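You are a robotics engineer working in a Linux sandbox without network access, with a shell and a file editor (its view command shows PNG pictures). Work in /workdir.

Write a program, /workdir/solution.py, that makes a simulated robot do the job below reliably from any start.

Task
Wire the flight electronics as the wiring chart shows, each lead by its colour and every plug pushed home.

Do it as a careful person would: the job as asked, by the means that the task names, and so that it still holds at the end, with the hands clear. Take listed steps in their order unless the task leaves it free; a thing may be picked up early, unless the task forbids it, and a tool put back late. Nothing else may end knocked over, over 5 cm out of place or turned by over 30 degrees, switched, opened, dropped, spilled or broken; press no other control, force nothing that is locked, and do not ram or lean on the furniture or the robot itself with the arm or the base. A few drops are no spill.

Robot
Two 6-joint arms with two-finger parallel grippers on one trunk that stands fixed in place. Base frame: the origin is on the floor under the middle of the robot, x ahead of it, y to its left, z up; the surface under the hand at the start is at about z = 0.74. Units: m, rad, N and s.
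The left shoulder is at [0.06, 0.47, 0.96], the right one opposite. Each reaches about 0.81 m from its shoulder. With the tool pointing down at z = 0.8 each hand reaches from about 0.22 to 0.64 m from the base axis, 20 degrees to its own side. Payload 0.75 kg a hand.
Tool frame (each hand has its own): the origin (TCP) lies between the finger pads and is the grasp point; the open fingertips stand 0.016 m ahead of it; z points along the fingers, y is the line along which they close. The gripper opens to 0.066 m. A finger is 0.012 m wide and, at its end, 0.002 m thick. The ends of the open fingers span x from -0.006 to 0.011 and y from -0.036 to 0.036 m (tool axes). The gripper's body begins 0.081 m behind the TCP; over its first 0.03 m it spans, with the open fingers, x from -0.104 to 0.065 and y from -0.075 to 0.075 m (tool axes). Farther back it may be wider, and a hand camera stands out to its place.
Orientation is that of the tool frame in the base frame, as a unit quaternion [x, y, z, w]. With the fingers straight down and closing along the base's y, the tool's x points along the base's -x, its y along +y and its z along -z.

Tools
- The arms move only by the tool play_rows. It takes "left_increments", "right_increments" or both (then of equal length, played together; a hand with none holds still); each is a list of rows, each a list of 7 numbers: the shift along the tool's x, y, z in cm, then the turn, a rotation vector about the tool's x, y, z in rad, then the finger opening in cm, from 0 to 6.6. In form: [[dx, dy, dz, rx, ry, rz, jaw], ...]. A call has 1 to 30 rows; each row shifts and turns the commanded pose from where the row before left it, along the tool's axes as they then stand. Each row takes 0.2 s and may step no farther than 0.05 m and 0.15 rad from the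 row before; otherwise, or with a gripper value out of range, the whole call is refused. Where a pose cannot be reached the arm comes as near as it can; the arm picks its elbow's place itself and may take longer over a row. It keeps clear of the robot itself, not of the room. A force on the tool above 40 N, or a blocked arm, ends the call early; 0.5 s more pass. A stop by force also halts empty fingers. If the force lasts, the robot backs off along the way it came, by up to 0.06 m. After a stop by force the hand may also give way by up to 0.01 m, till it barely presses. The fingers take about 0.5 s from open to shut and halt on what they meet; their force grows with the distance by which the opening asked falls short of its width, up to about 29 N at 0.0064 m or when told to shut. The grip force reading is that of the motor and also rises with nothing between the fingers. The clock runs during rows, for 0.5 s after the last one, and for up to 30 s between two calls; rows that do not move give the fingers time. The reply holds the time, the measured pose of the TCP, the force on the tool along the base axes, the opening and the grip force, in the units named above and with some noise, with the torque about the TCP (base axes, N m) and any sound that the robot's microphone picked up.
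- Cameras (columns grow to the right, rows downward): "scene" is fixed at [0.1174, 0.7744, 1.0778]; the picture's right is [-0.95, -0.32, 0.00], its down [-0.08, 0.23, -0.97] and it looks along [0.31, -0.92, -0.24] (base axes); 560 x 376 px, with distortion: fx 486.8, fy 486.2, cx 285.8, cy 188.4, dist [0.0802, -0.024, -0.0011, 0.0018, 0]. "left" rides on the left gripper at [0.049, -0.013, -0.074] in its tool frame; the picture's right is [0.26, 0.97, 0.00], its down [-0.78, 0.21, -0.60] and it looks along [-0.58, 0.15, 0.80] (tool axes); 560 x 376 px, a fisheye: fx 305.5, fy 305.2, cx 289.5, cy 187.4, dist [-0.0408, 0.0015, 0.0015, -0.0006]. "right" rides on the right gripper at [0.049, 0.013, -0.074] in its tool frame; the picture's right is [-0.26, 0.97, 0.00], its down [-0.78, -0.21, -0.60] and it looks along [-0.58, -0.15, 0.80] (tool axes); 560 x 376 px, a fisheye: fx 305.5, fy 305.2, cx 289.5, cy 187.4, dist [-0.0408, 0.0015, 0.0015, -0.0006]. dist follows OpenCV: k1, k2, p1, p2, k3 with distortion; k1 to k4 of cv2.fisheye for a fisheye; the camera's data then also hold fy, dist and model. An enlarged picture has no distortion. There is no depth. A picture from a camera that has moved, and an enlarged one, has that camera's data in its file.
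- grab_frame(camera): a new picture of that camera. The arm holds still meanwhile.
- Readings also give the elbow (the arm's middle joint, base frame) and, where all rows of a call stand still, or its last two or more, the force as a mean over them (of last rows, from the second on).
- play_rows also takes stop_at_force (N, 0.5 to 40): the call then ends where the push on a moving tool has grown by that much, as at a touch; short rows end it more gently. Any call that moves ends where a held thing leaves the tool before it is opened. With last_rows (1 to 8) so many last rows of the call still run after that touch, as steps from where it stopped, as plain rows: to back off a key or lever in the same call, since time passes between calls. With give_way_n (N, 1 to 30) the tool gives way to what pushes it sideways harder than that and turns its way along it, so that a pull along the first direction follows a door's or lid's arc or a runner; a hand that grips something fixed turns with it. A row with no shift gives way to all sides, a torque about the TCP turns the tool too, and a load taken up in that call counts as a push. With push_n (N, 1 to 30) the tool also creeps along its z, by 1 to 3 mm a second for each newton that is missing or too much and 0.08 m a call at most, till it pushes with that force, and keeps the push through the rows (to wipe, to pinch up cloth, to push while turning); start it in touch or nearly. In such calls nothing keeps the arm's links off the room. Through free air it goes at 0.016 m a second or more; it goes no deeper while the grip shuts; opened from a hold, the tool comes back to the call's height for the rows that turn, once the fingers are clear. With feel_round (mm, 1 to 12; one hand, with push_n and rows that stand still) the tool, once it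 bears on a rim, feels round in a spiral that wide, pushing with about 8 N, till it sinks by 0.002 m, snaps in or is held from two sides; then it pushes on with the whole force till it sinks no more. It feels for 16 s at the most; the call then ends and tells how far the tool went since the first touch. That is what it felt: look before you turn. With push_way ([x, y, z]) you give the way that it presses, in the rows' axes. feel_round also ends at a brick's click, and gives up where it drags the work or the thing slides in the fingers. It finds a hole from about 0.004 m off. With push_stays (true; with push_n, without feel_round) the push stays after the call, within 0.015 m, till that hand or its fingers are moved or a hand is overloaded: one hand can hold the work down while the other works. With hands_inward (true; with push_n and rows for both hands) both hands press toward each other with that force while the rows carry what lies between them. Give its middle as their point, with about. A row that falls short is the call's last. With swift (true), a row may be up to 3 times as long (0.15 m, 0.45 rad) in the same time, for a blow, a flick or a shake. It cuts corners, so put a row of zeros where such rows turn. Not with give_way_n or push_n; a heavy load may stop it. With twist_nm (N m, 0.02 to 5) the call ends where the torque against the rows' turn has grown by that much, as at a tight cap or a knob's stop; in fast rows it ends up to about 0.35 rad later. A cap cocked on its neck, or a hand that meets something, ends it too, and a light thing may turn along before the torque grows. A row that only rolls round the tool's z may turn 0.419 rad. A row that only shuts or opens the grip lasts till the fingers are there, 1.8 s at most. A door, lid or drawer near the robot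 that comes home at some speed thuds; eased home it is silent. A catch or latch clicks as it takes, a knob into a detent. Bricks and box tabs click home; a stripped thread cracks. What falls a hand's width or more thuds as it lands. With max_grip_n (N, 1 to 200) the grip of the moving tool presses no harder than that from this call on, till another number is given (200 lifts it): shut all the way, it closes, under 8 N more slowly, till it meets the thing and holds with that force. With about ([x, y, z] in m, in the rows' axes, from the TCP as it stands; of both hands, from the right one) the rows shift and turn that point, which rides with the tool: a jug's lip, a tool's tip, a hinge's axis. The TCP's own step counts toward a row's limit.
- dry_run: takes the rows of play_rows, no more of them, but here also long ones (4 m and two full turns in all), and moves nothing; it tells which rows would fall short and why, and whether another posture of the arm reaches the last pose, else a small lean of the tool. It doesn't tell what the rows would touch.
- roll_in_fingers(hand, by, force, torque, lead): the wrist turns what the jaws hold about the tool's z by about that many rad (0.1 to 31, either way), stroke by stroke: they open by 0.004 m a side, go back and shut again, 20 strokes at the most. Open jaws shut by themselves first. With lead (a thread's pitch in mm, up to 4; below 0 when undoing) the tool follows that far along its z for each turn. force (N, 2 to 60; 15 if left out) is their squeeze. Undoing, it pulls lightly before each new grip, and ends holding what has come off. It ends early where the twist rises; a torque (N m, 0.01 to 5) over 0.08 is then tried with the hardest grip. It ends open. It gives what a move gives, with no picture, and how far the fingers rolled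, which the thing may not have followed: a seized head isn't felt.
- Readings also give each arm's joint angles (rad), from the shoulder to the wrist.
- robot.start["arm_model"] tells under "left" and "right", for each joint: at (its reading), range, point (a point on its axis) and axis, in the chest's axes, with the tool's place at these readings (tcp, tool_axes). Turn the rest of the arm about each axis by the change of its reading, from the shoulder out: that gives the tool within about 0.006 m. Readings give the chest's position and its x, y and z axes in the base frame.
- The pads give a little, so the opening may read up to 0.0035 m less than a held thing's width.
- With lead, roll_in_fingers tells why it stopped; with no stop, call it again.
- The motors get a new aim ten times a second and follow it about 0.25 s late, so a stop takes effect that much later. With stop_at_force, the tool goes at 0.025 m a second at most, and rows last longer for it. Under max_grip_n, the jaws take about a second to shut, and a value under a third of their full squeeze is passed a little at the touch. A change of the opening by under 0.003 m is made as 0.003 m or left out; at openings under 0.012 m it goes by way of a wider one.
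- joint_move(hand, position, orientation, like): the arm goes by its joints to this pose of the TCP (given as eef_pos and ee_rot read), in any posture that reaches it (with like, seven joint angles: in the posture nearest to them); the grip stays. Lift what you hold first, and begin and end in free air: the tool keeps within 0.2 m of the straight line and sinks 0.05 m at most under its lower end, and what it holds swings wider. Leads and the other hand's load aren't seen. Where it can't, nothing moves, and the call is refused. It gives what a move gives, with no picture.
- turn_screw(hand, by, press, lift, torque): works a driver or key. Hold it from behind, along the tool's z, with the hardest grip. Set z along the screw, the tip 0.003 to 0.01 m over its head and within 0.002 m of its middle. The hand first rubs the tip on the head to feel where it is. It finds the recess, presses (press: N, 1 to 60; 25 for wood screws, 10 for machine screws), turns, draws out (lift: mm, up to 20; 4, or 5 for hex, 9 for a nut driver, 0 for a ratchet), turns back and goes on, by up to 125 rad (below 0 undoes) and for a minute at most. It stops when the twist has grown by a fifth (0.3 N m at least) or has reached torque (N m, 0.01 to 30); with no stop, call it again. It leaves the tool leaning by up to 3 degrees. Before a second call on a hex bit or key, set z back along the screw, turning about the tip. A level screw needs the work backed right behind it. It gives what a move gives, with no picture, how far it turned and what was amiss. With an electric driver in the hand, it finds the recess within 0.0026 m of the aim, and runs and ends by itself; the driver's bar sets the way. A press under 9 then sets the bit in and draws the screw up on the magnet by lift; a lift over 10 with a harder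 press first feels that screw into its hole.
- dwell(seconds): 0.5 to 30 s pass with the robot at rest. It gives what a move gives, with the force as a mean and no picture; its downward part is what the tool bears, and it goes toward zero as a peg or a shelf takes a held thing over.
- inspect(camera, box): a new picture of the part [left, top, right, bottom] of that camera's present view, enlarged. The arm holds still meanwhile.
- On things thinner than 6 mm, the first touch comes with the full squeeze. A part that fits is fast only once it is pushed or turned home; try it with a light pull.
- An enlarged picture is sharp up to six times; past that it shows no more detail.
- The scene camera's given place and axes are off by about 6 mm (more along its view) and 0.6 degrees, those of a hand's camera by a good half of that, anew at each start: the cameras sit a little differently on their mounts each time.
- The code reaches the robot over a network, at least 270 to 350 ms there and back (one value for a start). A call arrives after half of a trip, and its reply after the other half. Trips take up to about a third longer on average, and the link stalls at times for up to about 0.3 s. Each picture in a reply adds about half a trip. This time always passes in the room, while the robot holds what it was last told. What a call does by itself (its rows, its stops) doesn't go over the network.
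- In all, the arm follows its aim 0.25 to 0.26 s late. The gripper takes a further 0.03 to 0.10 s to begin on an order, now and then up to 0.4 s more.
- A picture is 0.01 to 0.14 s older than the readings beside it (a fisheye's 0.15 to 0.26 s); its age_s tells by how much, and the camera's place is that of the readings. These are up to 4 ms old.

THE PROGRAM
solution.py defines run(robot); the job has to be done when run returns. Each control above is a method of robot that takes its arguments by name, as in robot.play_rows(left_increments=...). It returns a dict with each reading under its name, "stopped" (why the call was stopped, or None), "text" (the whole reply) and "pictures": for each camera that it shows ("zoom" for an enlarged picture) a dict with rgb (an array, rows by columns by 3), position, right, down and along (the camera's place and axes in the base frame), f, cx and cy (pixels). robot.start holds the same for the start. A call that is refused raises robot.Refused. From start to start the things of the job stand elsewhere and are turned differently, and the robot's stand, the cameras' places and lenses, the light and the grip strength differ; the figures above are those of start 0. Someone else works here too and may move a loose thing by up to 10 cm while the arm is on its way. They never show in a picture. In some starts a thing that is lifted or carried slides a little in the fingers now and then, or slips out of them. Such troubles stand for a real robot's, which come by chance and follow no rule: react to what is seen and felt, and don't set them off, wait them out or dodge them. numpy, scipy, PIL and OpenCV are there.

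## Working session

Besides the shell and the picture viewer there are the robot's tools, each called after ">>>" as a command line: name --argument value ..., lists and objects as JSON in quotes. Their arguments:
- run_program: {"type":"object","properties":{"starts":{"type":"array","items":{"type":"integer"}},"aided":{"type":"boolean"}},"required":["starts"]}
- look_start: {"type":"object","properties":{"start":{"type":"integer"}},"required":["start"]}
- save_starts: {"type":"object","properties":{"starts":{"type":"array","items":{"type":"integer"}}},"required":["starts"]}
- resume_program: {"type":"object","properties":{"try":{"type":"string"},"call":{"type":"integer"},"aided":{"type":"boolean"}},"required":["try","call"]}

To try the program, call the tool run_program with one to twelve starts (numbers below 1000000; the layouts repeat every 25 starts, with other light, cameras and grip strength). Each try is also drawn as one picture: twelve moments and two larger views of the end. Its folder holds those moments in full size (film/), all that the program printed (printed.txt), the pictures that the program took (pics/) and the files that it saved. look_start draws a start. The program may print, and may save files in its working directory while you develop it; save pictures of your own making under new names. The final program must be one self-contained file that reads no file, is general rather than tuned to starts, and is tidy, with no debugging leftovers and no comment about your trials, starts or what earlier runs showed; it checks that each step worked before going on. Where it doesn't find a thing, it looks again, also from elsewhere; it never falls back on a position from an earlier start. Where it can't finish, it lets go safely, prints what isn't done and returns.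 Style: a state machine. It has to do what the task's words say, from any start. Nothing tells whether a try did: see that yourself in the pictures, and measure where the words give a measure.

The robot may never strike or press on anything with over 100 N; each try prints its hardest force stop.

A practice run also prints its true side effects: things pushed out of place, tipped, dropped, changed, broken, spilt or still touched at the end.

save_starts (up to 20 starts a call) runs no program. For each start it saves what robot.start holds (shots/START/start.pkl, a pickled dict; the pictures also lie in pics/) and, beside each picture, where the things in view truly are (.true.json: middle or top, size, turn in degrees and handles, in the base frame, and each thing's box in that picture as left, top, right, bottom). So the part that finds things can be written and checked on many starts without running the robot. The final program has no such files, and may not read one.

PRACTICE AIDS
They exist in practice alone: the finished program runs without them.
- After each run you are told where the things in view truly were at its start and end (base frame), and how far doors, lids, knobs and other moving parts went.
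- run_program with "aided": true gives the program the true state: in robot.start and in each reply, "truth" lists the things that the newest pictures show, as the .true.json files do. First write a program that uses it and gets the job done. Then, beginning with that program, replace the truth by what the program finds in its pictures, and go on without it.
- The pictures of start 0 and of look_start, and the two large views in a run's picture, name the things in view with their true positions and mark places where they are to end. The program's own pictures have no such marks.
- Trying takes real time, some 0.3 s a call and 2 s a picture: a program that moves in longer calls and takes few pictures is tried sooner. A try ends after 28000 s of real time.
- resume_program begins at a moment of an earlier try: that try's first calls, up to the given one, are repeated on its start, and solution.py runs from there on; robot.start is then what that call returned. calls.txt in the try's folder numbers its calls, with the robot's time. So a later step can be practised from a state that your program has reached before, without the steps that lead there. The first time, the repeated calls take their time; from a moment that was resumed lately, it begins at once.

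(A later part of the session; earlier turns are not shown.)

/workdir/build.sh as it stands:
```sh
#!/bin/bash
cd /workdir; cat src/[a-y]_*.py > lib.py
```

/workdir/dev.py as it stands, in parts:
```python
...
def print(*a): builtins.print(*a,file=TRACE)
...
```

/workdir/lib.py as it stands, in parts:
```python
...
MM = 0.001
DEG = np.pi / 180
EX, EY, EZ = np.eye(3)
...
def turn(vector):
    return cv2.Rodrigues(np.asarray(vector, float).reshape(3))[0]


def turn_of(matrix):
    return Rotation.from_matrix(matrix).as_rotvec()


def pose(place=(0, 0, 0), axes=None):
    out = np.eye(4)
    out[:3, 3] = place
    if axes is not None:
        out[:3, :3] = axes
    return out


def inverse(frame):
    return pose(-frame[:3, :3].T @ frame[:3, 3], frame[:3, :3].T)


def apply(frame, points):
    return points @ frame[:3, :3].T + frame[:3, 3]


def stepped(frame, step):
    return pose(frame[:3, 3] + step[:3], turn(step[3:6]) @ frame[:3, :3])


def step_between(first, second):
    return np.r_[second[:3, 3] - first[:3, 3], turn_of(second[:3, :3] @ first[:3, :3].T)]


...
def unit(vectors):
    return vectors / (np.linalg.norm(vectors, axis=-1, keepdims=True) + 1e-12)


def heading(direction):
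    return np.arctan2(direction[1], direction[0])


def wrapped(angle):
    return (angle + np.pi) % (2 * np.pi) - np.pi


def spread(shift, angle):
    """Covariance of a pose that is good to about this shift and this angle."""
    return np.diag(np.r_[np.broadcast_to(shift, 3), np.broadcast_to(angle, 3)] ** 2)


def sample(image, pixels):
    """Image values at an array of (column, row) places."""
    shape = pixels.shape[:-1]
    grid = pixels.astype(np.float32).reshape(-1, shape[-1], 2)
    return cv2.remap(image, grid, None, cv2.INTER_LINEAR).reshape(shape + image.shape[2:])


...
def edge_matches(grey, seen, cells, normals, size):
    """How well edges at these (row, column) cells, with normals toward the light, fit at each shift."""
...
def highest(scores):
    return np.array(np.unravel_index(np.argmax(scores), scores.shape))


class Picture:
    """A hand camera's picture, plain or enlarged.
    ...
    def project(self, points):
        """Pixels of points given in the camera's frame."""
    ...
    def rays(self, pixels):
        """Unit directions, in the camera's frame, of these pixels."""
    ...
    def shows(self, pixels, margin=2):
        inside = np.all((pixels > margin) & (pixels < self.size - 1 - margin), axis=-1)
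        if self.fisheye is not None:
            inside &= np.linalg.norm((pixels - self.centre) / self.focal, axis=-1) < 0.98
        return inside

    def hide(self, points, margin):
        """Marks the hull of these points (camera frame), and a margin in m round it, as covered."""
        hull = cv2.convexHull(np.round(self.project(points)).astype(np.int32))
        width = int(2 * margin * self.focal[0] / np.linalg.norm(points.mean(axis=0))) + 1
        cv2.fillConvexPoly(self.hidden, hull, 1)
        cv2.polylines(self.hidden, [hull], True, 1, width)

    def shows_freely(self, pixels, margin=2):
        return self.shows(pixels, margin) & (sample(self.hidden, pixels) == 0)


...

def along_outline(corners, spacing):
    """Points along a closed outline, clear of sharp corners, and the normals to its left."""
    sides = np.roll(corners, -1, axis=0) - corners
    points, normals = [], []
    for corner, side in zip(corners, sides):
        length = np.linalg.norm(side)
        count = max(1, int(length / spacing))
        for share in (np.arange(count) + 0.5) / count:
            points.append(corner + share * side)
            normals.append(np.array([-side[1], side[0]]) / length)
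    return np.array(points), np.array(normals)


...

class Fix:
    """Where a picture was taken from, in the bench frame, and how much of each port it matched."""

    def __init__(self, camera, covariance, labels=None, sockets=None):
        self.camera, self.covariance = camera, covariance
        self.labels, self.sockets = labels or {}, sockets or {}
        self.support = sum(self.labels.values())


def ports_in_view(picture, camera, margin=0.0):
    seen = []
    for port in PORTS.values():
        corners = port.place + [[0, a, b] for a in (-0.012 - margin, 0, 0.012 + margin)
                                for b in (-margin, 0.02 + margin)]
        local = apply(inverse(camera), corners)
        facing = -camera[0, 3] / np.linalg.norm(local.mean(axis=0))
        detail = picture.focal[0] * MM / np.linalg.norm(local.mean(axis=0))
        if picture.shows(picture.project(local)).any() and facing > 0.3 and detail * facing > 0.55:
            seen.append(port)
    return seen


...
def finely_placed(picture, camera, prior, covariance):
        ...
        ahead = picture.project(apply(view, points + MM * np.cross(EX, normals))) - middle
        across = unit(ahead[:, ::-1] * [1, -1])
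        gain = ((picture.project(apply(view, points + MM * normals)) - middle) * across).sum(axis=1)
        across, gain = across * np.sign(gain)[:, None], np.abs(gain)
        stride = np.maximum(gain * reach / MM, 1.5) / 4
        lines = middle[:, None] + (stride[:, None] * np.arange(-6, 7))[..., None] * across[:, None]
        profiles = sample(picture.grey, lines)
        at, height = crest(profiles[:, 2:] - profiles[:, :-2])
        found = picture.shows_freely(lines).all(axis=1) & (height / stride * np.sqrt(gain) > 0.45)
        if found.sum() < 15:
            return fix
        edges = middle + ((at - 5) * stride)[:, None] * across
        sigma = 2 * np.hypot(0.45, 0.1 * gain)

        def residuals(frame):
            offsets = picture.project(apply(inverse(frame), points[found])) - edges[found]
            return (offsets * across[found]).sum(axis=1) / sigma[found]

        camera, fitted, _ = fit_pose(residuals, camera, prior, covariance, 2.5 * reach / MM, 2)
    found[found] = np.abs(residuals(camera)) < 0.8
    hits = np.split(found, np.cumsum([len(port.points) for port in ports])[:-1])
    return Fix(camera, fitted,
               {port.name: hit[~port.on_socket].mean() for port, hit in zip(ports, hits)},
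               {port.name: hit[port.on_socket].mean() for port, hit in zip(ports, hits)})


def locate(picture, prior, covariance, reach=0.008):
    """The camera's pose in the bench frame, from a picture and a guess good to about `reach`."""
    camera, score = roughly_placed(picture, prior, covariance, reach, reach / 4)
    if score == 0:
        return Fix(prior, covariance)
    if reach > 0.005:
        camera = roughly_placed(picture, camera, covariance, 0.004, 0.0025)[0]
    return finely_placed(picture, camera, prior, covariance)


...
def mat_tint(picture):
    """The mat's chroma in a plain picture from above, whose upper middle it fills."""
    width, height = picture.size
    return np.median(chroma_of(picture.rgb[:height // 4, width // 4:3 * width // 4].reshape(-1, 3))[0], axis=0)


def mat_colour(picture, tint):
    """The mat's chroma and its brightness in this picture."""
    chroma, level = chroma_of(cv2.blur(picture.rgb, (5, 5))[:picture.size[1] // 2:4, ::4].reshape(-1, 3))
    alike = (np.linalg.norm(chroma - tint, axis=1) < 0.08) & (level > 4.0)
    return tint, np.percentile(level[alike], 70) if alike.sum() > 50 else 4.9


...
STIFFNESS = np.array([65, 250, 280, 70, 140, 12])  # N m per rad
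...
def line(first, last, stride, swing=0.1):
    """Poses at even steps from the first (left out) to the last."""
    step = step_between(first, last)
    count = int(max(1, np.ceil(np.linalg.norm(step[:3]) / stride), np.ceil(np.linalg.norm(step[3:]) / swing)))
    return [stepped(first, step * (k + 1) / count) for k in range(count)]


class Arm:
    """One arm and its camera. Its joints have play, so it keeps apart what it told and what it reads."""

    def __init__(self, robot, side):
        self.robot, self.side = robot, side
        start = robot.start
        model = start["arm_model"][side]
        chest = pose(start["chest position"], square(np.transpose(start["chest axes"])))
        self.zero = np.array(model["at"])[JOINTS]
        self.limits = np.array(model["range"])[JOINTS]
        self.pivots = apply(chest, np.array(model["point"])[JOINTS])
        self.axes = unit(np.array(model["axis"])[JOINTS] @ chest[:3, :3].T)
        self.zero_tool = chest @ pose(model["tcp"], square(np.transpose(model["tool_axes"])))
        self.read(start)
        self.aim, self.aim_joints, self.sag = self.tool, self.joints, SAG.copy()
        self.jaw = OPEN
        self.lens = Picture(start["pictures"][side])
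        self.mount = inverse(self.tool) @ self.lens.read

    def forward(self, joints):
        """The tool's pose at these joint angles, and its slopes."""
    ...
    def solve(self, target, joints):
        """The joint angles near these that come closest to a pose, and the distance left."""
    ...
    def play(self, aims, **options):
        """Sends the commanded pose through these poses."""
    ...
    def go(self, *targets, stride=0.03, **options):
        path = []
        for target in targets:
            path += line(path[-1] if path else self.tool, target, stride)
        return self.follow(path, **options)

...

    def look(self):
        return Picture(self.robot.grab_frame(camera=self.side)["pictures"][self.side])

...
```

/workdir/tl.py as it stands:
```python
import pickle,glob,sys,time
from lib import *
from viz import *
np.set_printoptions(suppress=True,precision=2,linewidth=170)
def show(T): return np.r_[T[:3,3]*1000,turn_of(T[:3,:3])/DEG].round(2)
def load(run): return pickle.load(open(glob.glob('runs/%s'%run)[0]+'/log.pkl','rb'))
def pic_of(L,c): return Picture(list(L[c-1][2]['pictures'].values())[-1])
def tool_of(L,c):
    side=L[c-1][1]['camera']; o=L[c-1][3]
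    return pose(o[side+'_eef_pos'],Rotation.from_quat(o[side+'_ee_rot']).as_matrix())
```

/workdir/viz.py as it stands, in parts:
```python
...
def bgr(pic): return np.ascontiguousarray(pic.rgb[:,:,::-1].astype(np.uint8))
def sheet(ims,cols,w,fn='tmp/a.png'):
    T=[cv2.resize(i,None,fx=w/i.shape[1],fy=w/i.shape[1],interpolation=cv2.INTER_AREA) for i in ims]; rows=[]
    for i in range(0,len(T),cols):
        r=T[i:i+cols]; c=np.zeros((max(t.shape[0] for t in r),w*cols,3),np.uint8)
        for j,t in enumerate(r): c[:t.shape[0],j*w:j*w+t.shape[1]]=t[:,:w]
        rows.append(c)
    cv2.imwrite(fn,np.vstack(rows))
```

```bash
cd /workdir; python3 - <<'E'
s=open('src/e_arm.py').read()
a=s.index('    def look(self):')
s=s[:a].rstrip()+'\n\n\n'
s=s.replace('''        self.lens = Picture(start["pictures"][side])
        self.mount = inverse(self.tool) @ self.lens.read
''','')
s=s.replace('"""One arm and its camera. Its joints have play','"""One arm. Its joints have play')
open('src/e_arm.py','w').write(s)
E
cat > src/f_hand.py <<'E'
# ---------------------------------------------------------------------------------------------
# The hands: fingers and camera, and where they truly are at the bench.
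# ---------------------------------------------------------------------------------------------

FINGERTIP = np.array([7.5, 0, 16]) * MM  # the corner of the fingers' ends that is nearest the camera
PAD_MIDDLE = 2.5 * MM
PAD_GIVE = 1.5 * MM                      # by this much a held plug reads narrower than it is

# Sections through a finger in the tool frame: z, least x, greatest x, thickness.
FINGER = np.array([[16, -2.5, 7.5, 2], [-10, -7, 16, 8], [-35, -11, 23, 25], [-81, -19, 30, 42]]) * MM
GRIPPER_BODY = np.array([[x, y, z] for x in (-104, -20, 65) for y in (-75, 0, 75) for z in (-81, -111)]) * MM

READING_ERROR = spread(4 * MM, 1.7 * DEG)


def finger_corners(opening, side, sections=FINGER):
    return np.array([[x, side * (opening / 2 + out), z] for z, front, back, thickness in sections
                     for x in (front, back) for out in (0, thickness)])


def mount_by_fingertips(picture, mount, opening):
    """Moves the camera's place on the gripper to where the fingertips show it. Returns it and the match."""
    cell, margin = 0.2 * MM, 65
    outline = np.array([[-14.5, 2.6], [-9.7, 0], [0, 0], [0, 1.2], [-1.8, 7]]) * MM
    points, inward = along_outline(outline, 0.3 * MM, closed=False)
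    low, size = outline.min(axis=0), np.ceil(np.ptp(outline, axis=0) / cell).astype(int) + 1
    x, y = np.meshgrid(*[first + np.arange(-margin, count + margin) * cell for first, count in zip(low, size)],
                       indexing="ij")
    normal, pull, match = np.zeros((3, 3)), np.zeros(3), 1.0
    for side in (-1, 1):
        tip = FINGERTIP + side * (opening - 0.9 * MM) / 2 * EY
        pixels = picture.project(apply(inverse(mount), tip + np.stack([x, side * y, 0 * x], axis=-1)))
        scores = edge_matches(sample(picture.grey, pixels), picture.shows(pixels), (points - low) / cell, -inward, size)
        ray = unit(tip + np.r_[(highest(scores) - margin) * cell * [1, side], 0] - mount[:3, 3])
        across = np.eye(3) - np.outer(ray, ray)
        normal, pull, match = normal + across, pull + across @ tip, min(match, scores.max())
    return pose(np.linalg.solve(normal, pull), mount[:3, :3]), match


class Hand(Arm):
    """An arm that tracks, by the labels in its pictures, how far its readings are off.

    A `place` is a true pose of the tool in the bench frame.
    """

    def __init__(self, robot, side):
        super().__init__(robot, side)
        self.robot.dwell(seconds=0.5)
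        self.read(self.robot.dwell(seconds=0.5))
        self.lens = Picture(robot.grab_frame(camera=side)["pictures"][side])
        self.mount = self.true_mount = inverse(self.tool) @ self.lens.read
        self.mounts, self.tint = [], mat_tint(self.lens)
        self.calibrate(self.lens)
        self.bench = None
        self.error, self.usual_error, self.doubt = np.zeros(6), np.zeros(6), 3 * READING_ERROR
        self.last_seen_from = self.tool
        self.is_parked = False

    def calibrate(self, picture):
        mount = self.mount
        for _ in range(2):
            mount, match = mount_by_fingertips(picture, mount, self.width)
        if match > 0.75:
            self.mounts.append(mount[:3, 3])
            self.true_mount = pose(np.median(self.mounts, axis=0), mount[:3, :3])

    def camera(self):
        read = inverse(self.bench) @ self.tool @ self.mount
        return pose(read[:3, 3] + self.error[:3], read[:3, :3] @ turn(self.error[3:]))

    def place(self):
        return self.camera() @ inverse(self.true_mount)

    def reading_at(self, place):
        camera = place @ self.true_mount
        read = pose(camera[:3, 3] - self.error[:3], camera[:3, :3] @ turn(-self.error[3:]))
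        return self.bench @ read @ inverse(self.mount)

    def move(self, *places, **options):
        self.is_parked = False
        return self.go(*map(self.reading_at, places), **options)

    def shift(self, *steps):
        """Shifts the command, without any turn, by each (vector in the bench's axes, rows)."""
        aims = [self.aim]
        for vector, rows in steps:
            step = np.r_[self.bench[:3, :3] @ vector / rows, 0, 0, 0]
            for _ in range(rows):
                aims.append(stepped(aims[-1], step))
        self.play(aims[1:])

    def press(self, rest, force):
        """Commands beyond the pose `rest` so that the soft joints push straight toward the units."""
        joints = self.solve(rest, self.aim_joints)[0]
        torques = self.forward(self.joints)[1][:3].T @ self.bench[:3, 0] * force
        self.play(line(self.aim, self.forward(joints + torques / STIFFNESS)[0], 0.01))

    def relax(self):
        self.play(line(self.aim, self.forward(self.joints - self.sag)[0], 0.04, 0.12))

    def photograph(self, point=None, width=None):
        """A plain picture, or one enlarged round a point of the tool frame; the width is in plain pixels."""
        if point is None:
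            picture = Picture(self.robot.grab_frame(camera=self.side)["pictures"][self.side])
        else:
            middle = self.lens.project(apply(inverse(self.true_mount), np.asarray(point)))
            middle = np.clip(middle, width / 2, self.lens.size - width / 2)
            box = np.round(np.r_[middle - width / 2, middle + width / 2]).astype(int).tolist()
            picture = Picture(self.robot.inspect(camera=self.side, box=box)["pictures"]["zoom"])
        self.tool = picture.read @ inverse(self.mount)
        self.joints = self.solve(self.tool, self.joints)[0]
        picture.mat = mat_colour(picture, self.tint)
        for side in (-1, 1):
            for upper in (1, 2, 3):
                corners = finger_corners(self.width, side, FINGER[upper - 1:upper + 1])
                picture.hide(apply(inverse(self.true_mount), corners), 0.3 * MM)
        return picture

    def orient(self, picture):
        """Corrects the hand's place by the labels in its newest picture. Returns their fix."""
        travel = step_between(self.last_seen_from, self.tool)
        kept = np.exp(-(np.linalg.norm(travel[:3]) + 0.3 * np.linalg.norm(travel[3:]) + 0.002) / 0.6)
        self.error = self.usual_error + kept * (self.error - self.usual_error)
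        self.doubt = kept ** 2 * self.doubt + (1 - kept ** 2) * READING_ERROR
        self.last_seen_from = self.tool
        guess, variances = self.camera(), np.diag(self.doubt)
        reach = 3.5 * np.sqrt(variances[:3].max() + variances[3:].max() * (guess[0, 3] ** 2 + guess[2, 3] ** 2))
        fix = locate(picture, guess, self.doubt, np.clip(reach, 0.004, 0.03))
        if fix.is_sound:
            self.adopt(fix)
        note("fix", self.side[0], "%.1f" % (1000 * reach), self.error * [1e3, 1e3, 1e3, 57, 57, 57], fix)
        picture.camera = self.camera()
        return fix

    def adopt(self, fix):
        read = inverse(self.bench) @ self.tool @ self.mount
        self.error = np.r_[fix.camera[:3, 3] - read[:3, 3], turn_of(read[:3, :3].T @ fix.camera[:3, :3])]
        self.usual_error = self.usual_error + 0.15 * (self.error - self.usual_error)
        self.doubt = fix.covariance + spread(0.1 * MM, 0.03 * DEG)

    def ease(self, places):
        """How well the arm goes through these places in turn: 1 with room to spare, 0 or less if it cannot."""
        joints, ease = self.solve(self.reading_at(places[0]), self.home_joints(places[0]))[0], 1.0
        for place in places:
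            joints, miss = self.solve(self.reading_at(place), joints)
            room = np.abs(joints[:, None] - self.limits).min(axis=1)
            ease = min(ease, 1 - miss / (0.3 * MM), (joints[2] - 0.3) / 0.25, (joints[4] - 0.12) / 0.2,
                       (room[[0, 1, 3, 4, 5]].min() - 0.12) / 0.2)
        return ease

    def home_joints(self, place):
        """A posture with the elbow up and the wrist bent down, facing this place."""
        facing = heading(apply(self.bench, place[:3, 3]) - self.pivots[0])
        waist = self.zero[0] + wrapped(facing - heading(self.zero_tool[:3, 3] - self.pivots[0])) * self.axes[0, 2]
        return np.array([waist, 0.4, 1.3, 0, 1.2, self.zero[5] + waist - self.zero[0]])


E
python3 - <<'E'
s=open('/workdir/src/c_bench.py').read()
s=s.replace('''def along_outline(corners, spacing):
    """Points along a closed outline, clear of sharp corners, and the normals to its left."""
    sides = np.roll(corners, -1, axis=0) - corners
''','''def along_outline(corners, spacing, closed=True):
    """Points along an outline, clear of sharp corners, and the normals to its left."""
    sides = np.diff(np.vstack([corners, corners[:1]]) if closed else corners, axis=0)
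''')
a=s.index('class Fix:'); b=s.index('def ports_in_view')
s=s[:a]+'''class Fix:
    """Where a picture was taken from, in the bench frame.

    `support` counts the labels that match, in parts; `quality` is the share of the edges in sight that match.
    """

    def __init__(self, camera, covariance, support=0.0, quality=0.0):
        self.camera, self.covariance, self.support, self.quality = camera, covariance, support, quality
        self.is_sound = support > 0.25 and quality > 0.55


'''+s[b:]
s=s.replace('''        found = picture.shows_freely(lines).all(axis=1) & (height / stride * np.sqrt(gain) > 0.45)
''','''        in_sight = picture.shows_freely(lines).all(axis=1)
        found = in_sight & (height / stride * np.sqrt(gain) > 0.45)
''')
a=s.index('    hits = np.split'); b=s.index('def locate')
s=s[:a]+'''    hits = np.split(found, np.cumsum([len(port.points) for port in ports])[:-1])
    return Fix(camera, fitted, sum(hit.mean() for hit in hits), found.sum() / in_sight.sum())


'''+s[b:]
open('/workdir/src/c_bench.py','w').write(s)
E
./build.sh; python3 - <<'E'
from tl import *
import lib
s,L=load('015*'); ims=[]
MT={}
for side in ('left','right'):
    p=Picture(s['pictures'][side]); T=pose(s[side+'_eef_pos'],Rotation.from_quat(s[side+'_ee_rot']).as_matrix()); M=inverse(T)@p.read
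    for k in range(2): M,m=mount_by_fingertips(p,M,0.0661)
    MT[side]=M; print(show(M),m)
for c in (2,9,32,54,76,47,91,19):
    p=pic_of(L,c); side=L[c-1][1]['camera']; w=L[c-1][3][side+'_gripper_width']
    for sd in (-1,1):
        for u in (1,2,3): p.hide(apply(inverse(MT[side]),finger_corners(w,sd,FINGER[u-1:u+1])),0.3*MM)
    im=(255*(bgr(p)/255)**0.7).astype(np.uint8); cv2.drawContours(im,cv2.findContours(p.hidden,cv2.RETR_LIST,cv2.CHAIN_APPROX_NONE)[0],-1,(0,255,255),1); ims.append(im[::-1,::-1].copy())
sheet(ims,4,420)
E
```

```text
[ 50.04 -12.12 -70.38 -31.19 -23.92  72.51] 0.96974826
[ 47.52  11.15 -70.48 -25.65 -33.34 100.93] 0.9317677
```

View /workdir/tmp/a.png

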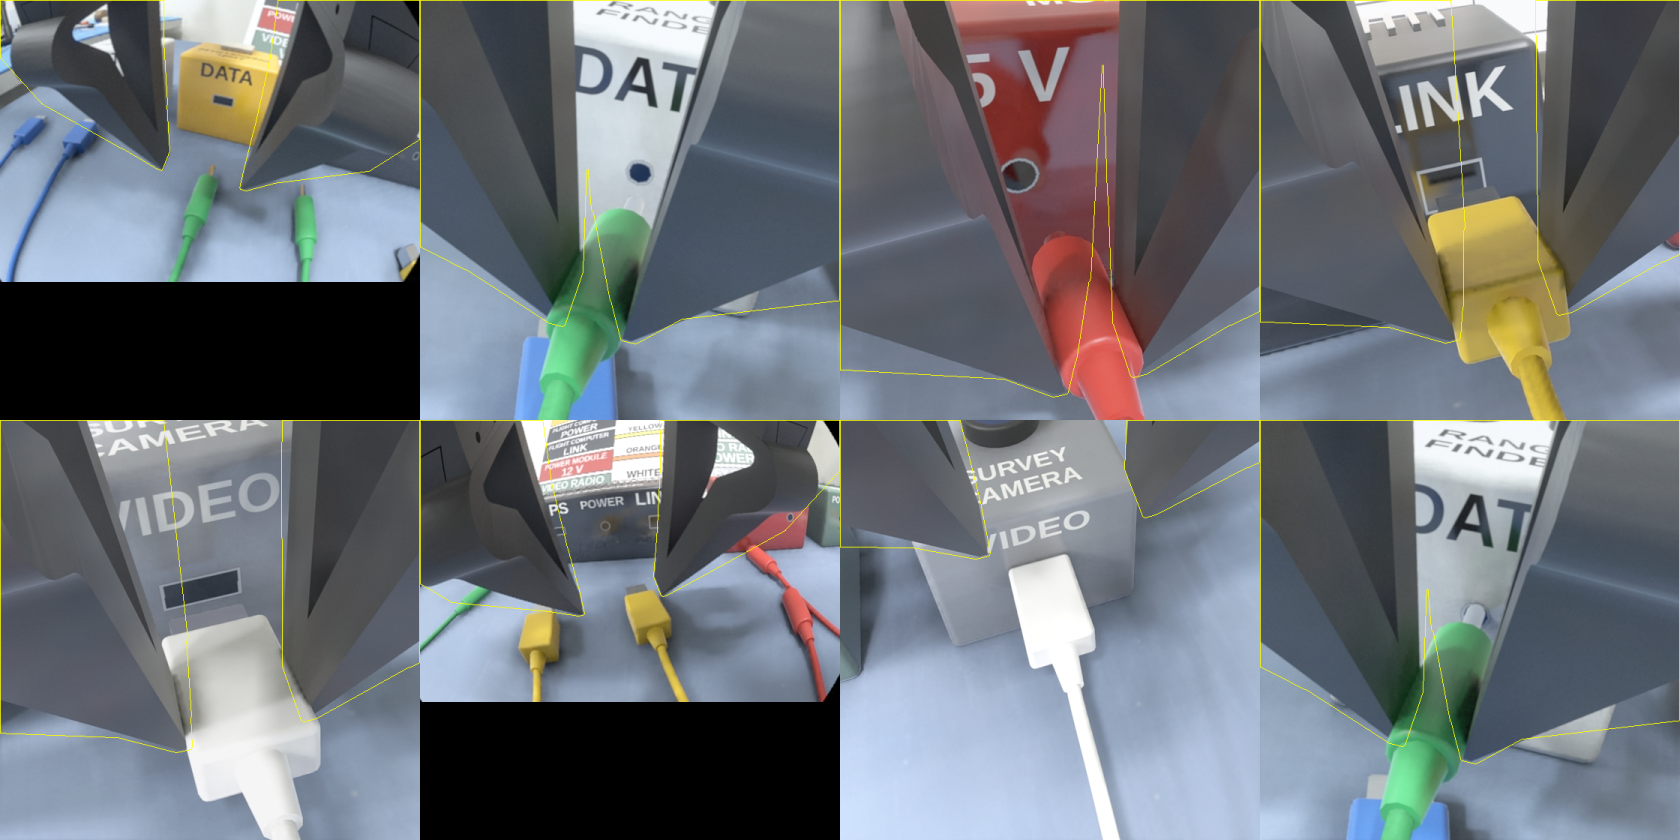

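```bash
cd /workdir; python3 - <<'E'
from tl import *
s,L=load('015*'); MT={}
for side in ('left','right'):
    p=Picture(s['pictures'][side]); T=pose(s[side+'_eef_pos'],Rotation.from_quat(s[side+'_ee_rot']).as_matrix()); M=inverse(T)@p.read
    for k in range(2): M,m=mount_by_fingertips(p,M,0.0661)
    MT[side]=M
obs={9:[(232,255),(298,0),(156,230),(150,0)],32:[(195,238),(110,60),(277,200),(280,0)],54:[(160,200),(92,10),(283,190),(290,0)],76:[(165,200),(95,20),(282,190),(290,0)],47:[(150,150),(115,30),(236,150),(240,30)],2:[(255,130),(292,30),(165,140),(150,30)]}
for c,pts in obs.items():
    p=pic_of(L,c); side=L[c-1][1]['camera']; w=L[c-1][3][side+'_gripper_width']; M=MT[side]
    px=p.size-1-np.array(pts)*560/420; r=p.rays(px)@M[:3,:3].T; out=[]
    for k,u in enumerate(r):
        sd=np.sign(M[1,3])*(1 if k<2 else -1); y=sd*(w/2-0.00045)
        out.append((M[:3,3]+u*(y-M[1,3])/u[1])[[0,2]]*1000)
    print(c,w,*[o.round() for o in out])
E
```

```text
9 0.0096 [-25.  40.] [-130.   44.] [0. 1.] [ -2. -35.]
32 0.0107 [-13.   3.] [ 709. -512.] [ -2. -14.] [ -4. -40.]
54 0.0159 [-63.  71.] [ 194. -172.] [-2. -3.] [ -5. -32.]
76 0.018 [-9.  5.] [ 152. -148.] [-4.  3.] [ -7. -29.]
47 0.0348 [  4. -10.] [  6. -54.] [-2. 10.] [-13. -40.]
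2 0.0351 [ -2. -11.] [ 18. -57.] [-0.  5.] [ -3. -43.]
```

```bash
cd /workdir; cat > t_fing.py <<'E'
from tl import *
from scipy.optimize import least_squares
s,L=load('015*'); MT={}
for side in ('left','right'):
    p=Picture(s['pictures'][side]); T=pose(s[side+'_eef_pos'],Rotation.from_quat(s[side+'_ee_rot']).as_matrix()); M=inverse(T)@p.read
    for k in range(2): M,m=mount_by_fingertips(p,M,0.0661)
    MT[side]=M
F=np.array(eval(sys.argv[1]))*MM
def fc(opening,side,sections): return np.array([[x, side * (opening / 2 + out), z] for z, front, back, a,b in sections for x in (front, back) for out in (a,b)])
ims=[]
for c in (2,9,32,54,76,47,91,19):
    p=pic_of(L,c); side=L[c-1][1]['camera']; w=L[c-1][3][side+'_gripper_width']
    for sd in (-1,1):
        for u in range(1,len(F)): p.hide(apply(inverse(MT[side]),fc(w,sd,F[u-1:u+1])),0.1*MM)
    im=(255*(bgr(p)/255)**0.7).astype(np.uint8); cv2.drawContours(im,cv2.findContours(p.hidden,cv2.RETR_LIST,cv2.CHAIN_APPROX_NONE)[0],-1,(0,255,255),1); ims.append(im[::-1,::-1].copy())
sheet(ims,4,330)
E
python3 t_fing.py "[[16,-2.5,7.5,0,2],[-10,-7,13,2.6,9],[-35,-11,19,5,27],[-81,-19,30,10,42]]"
```

```text
(no output)
```

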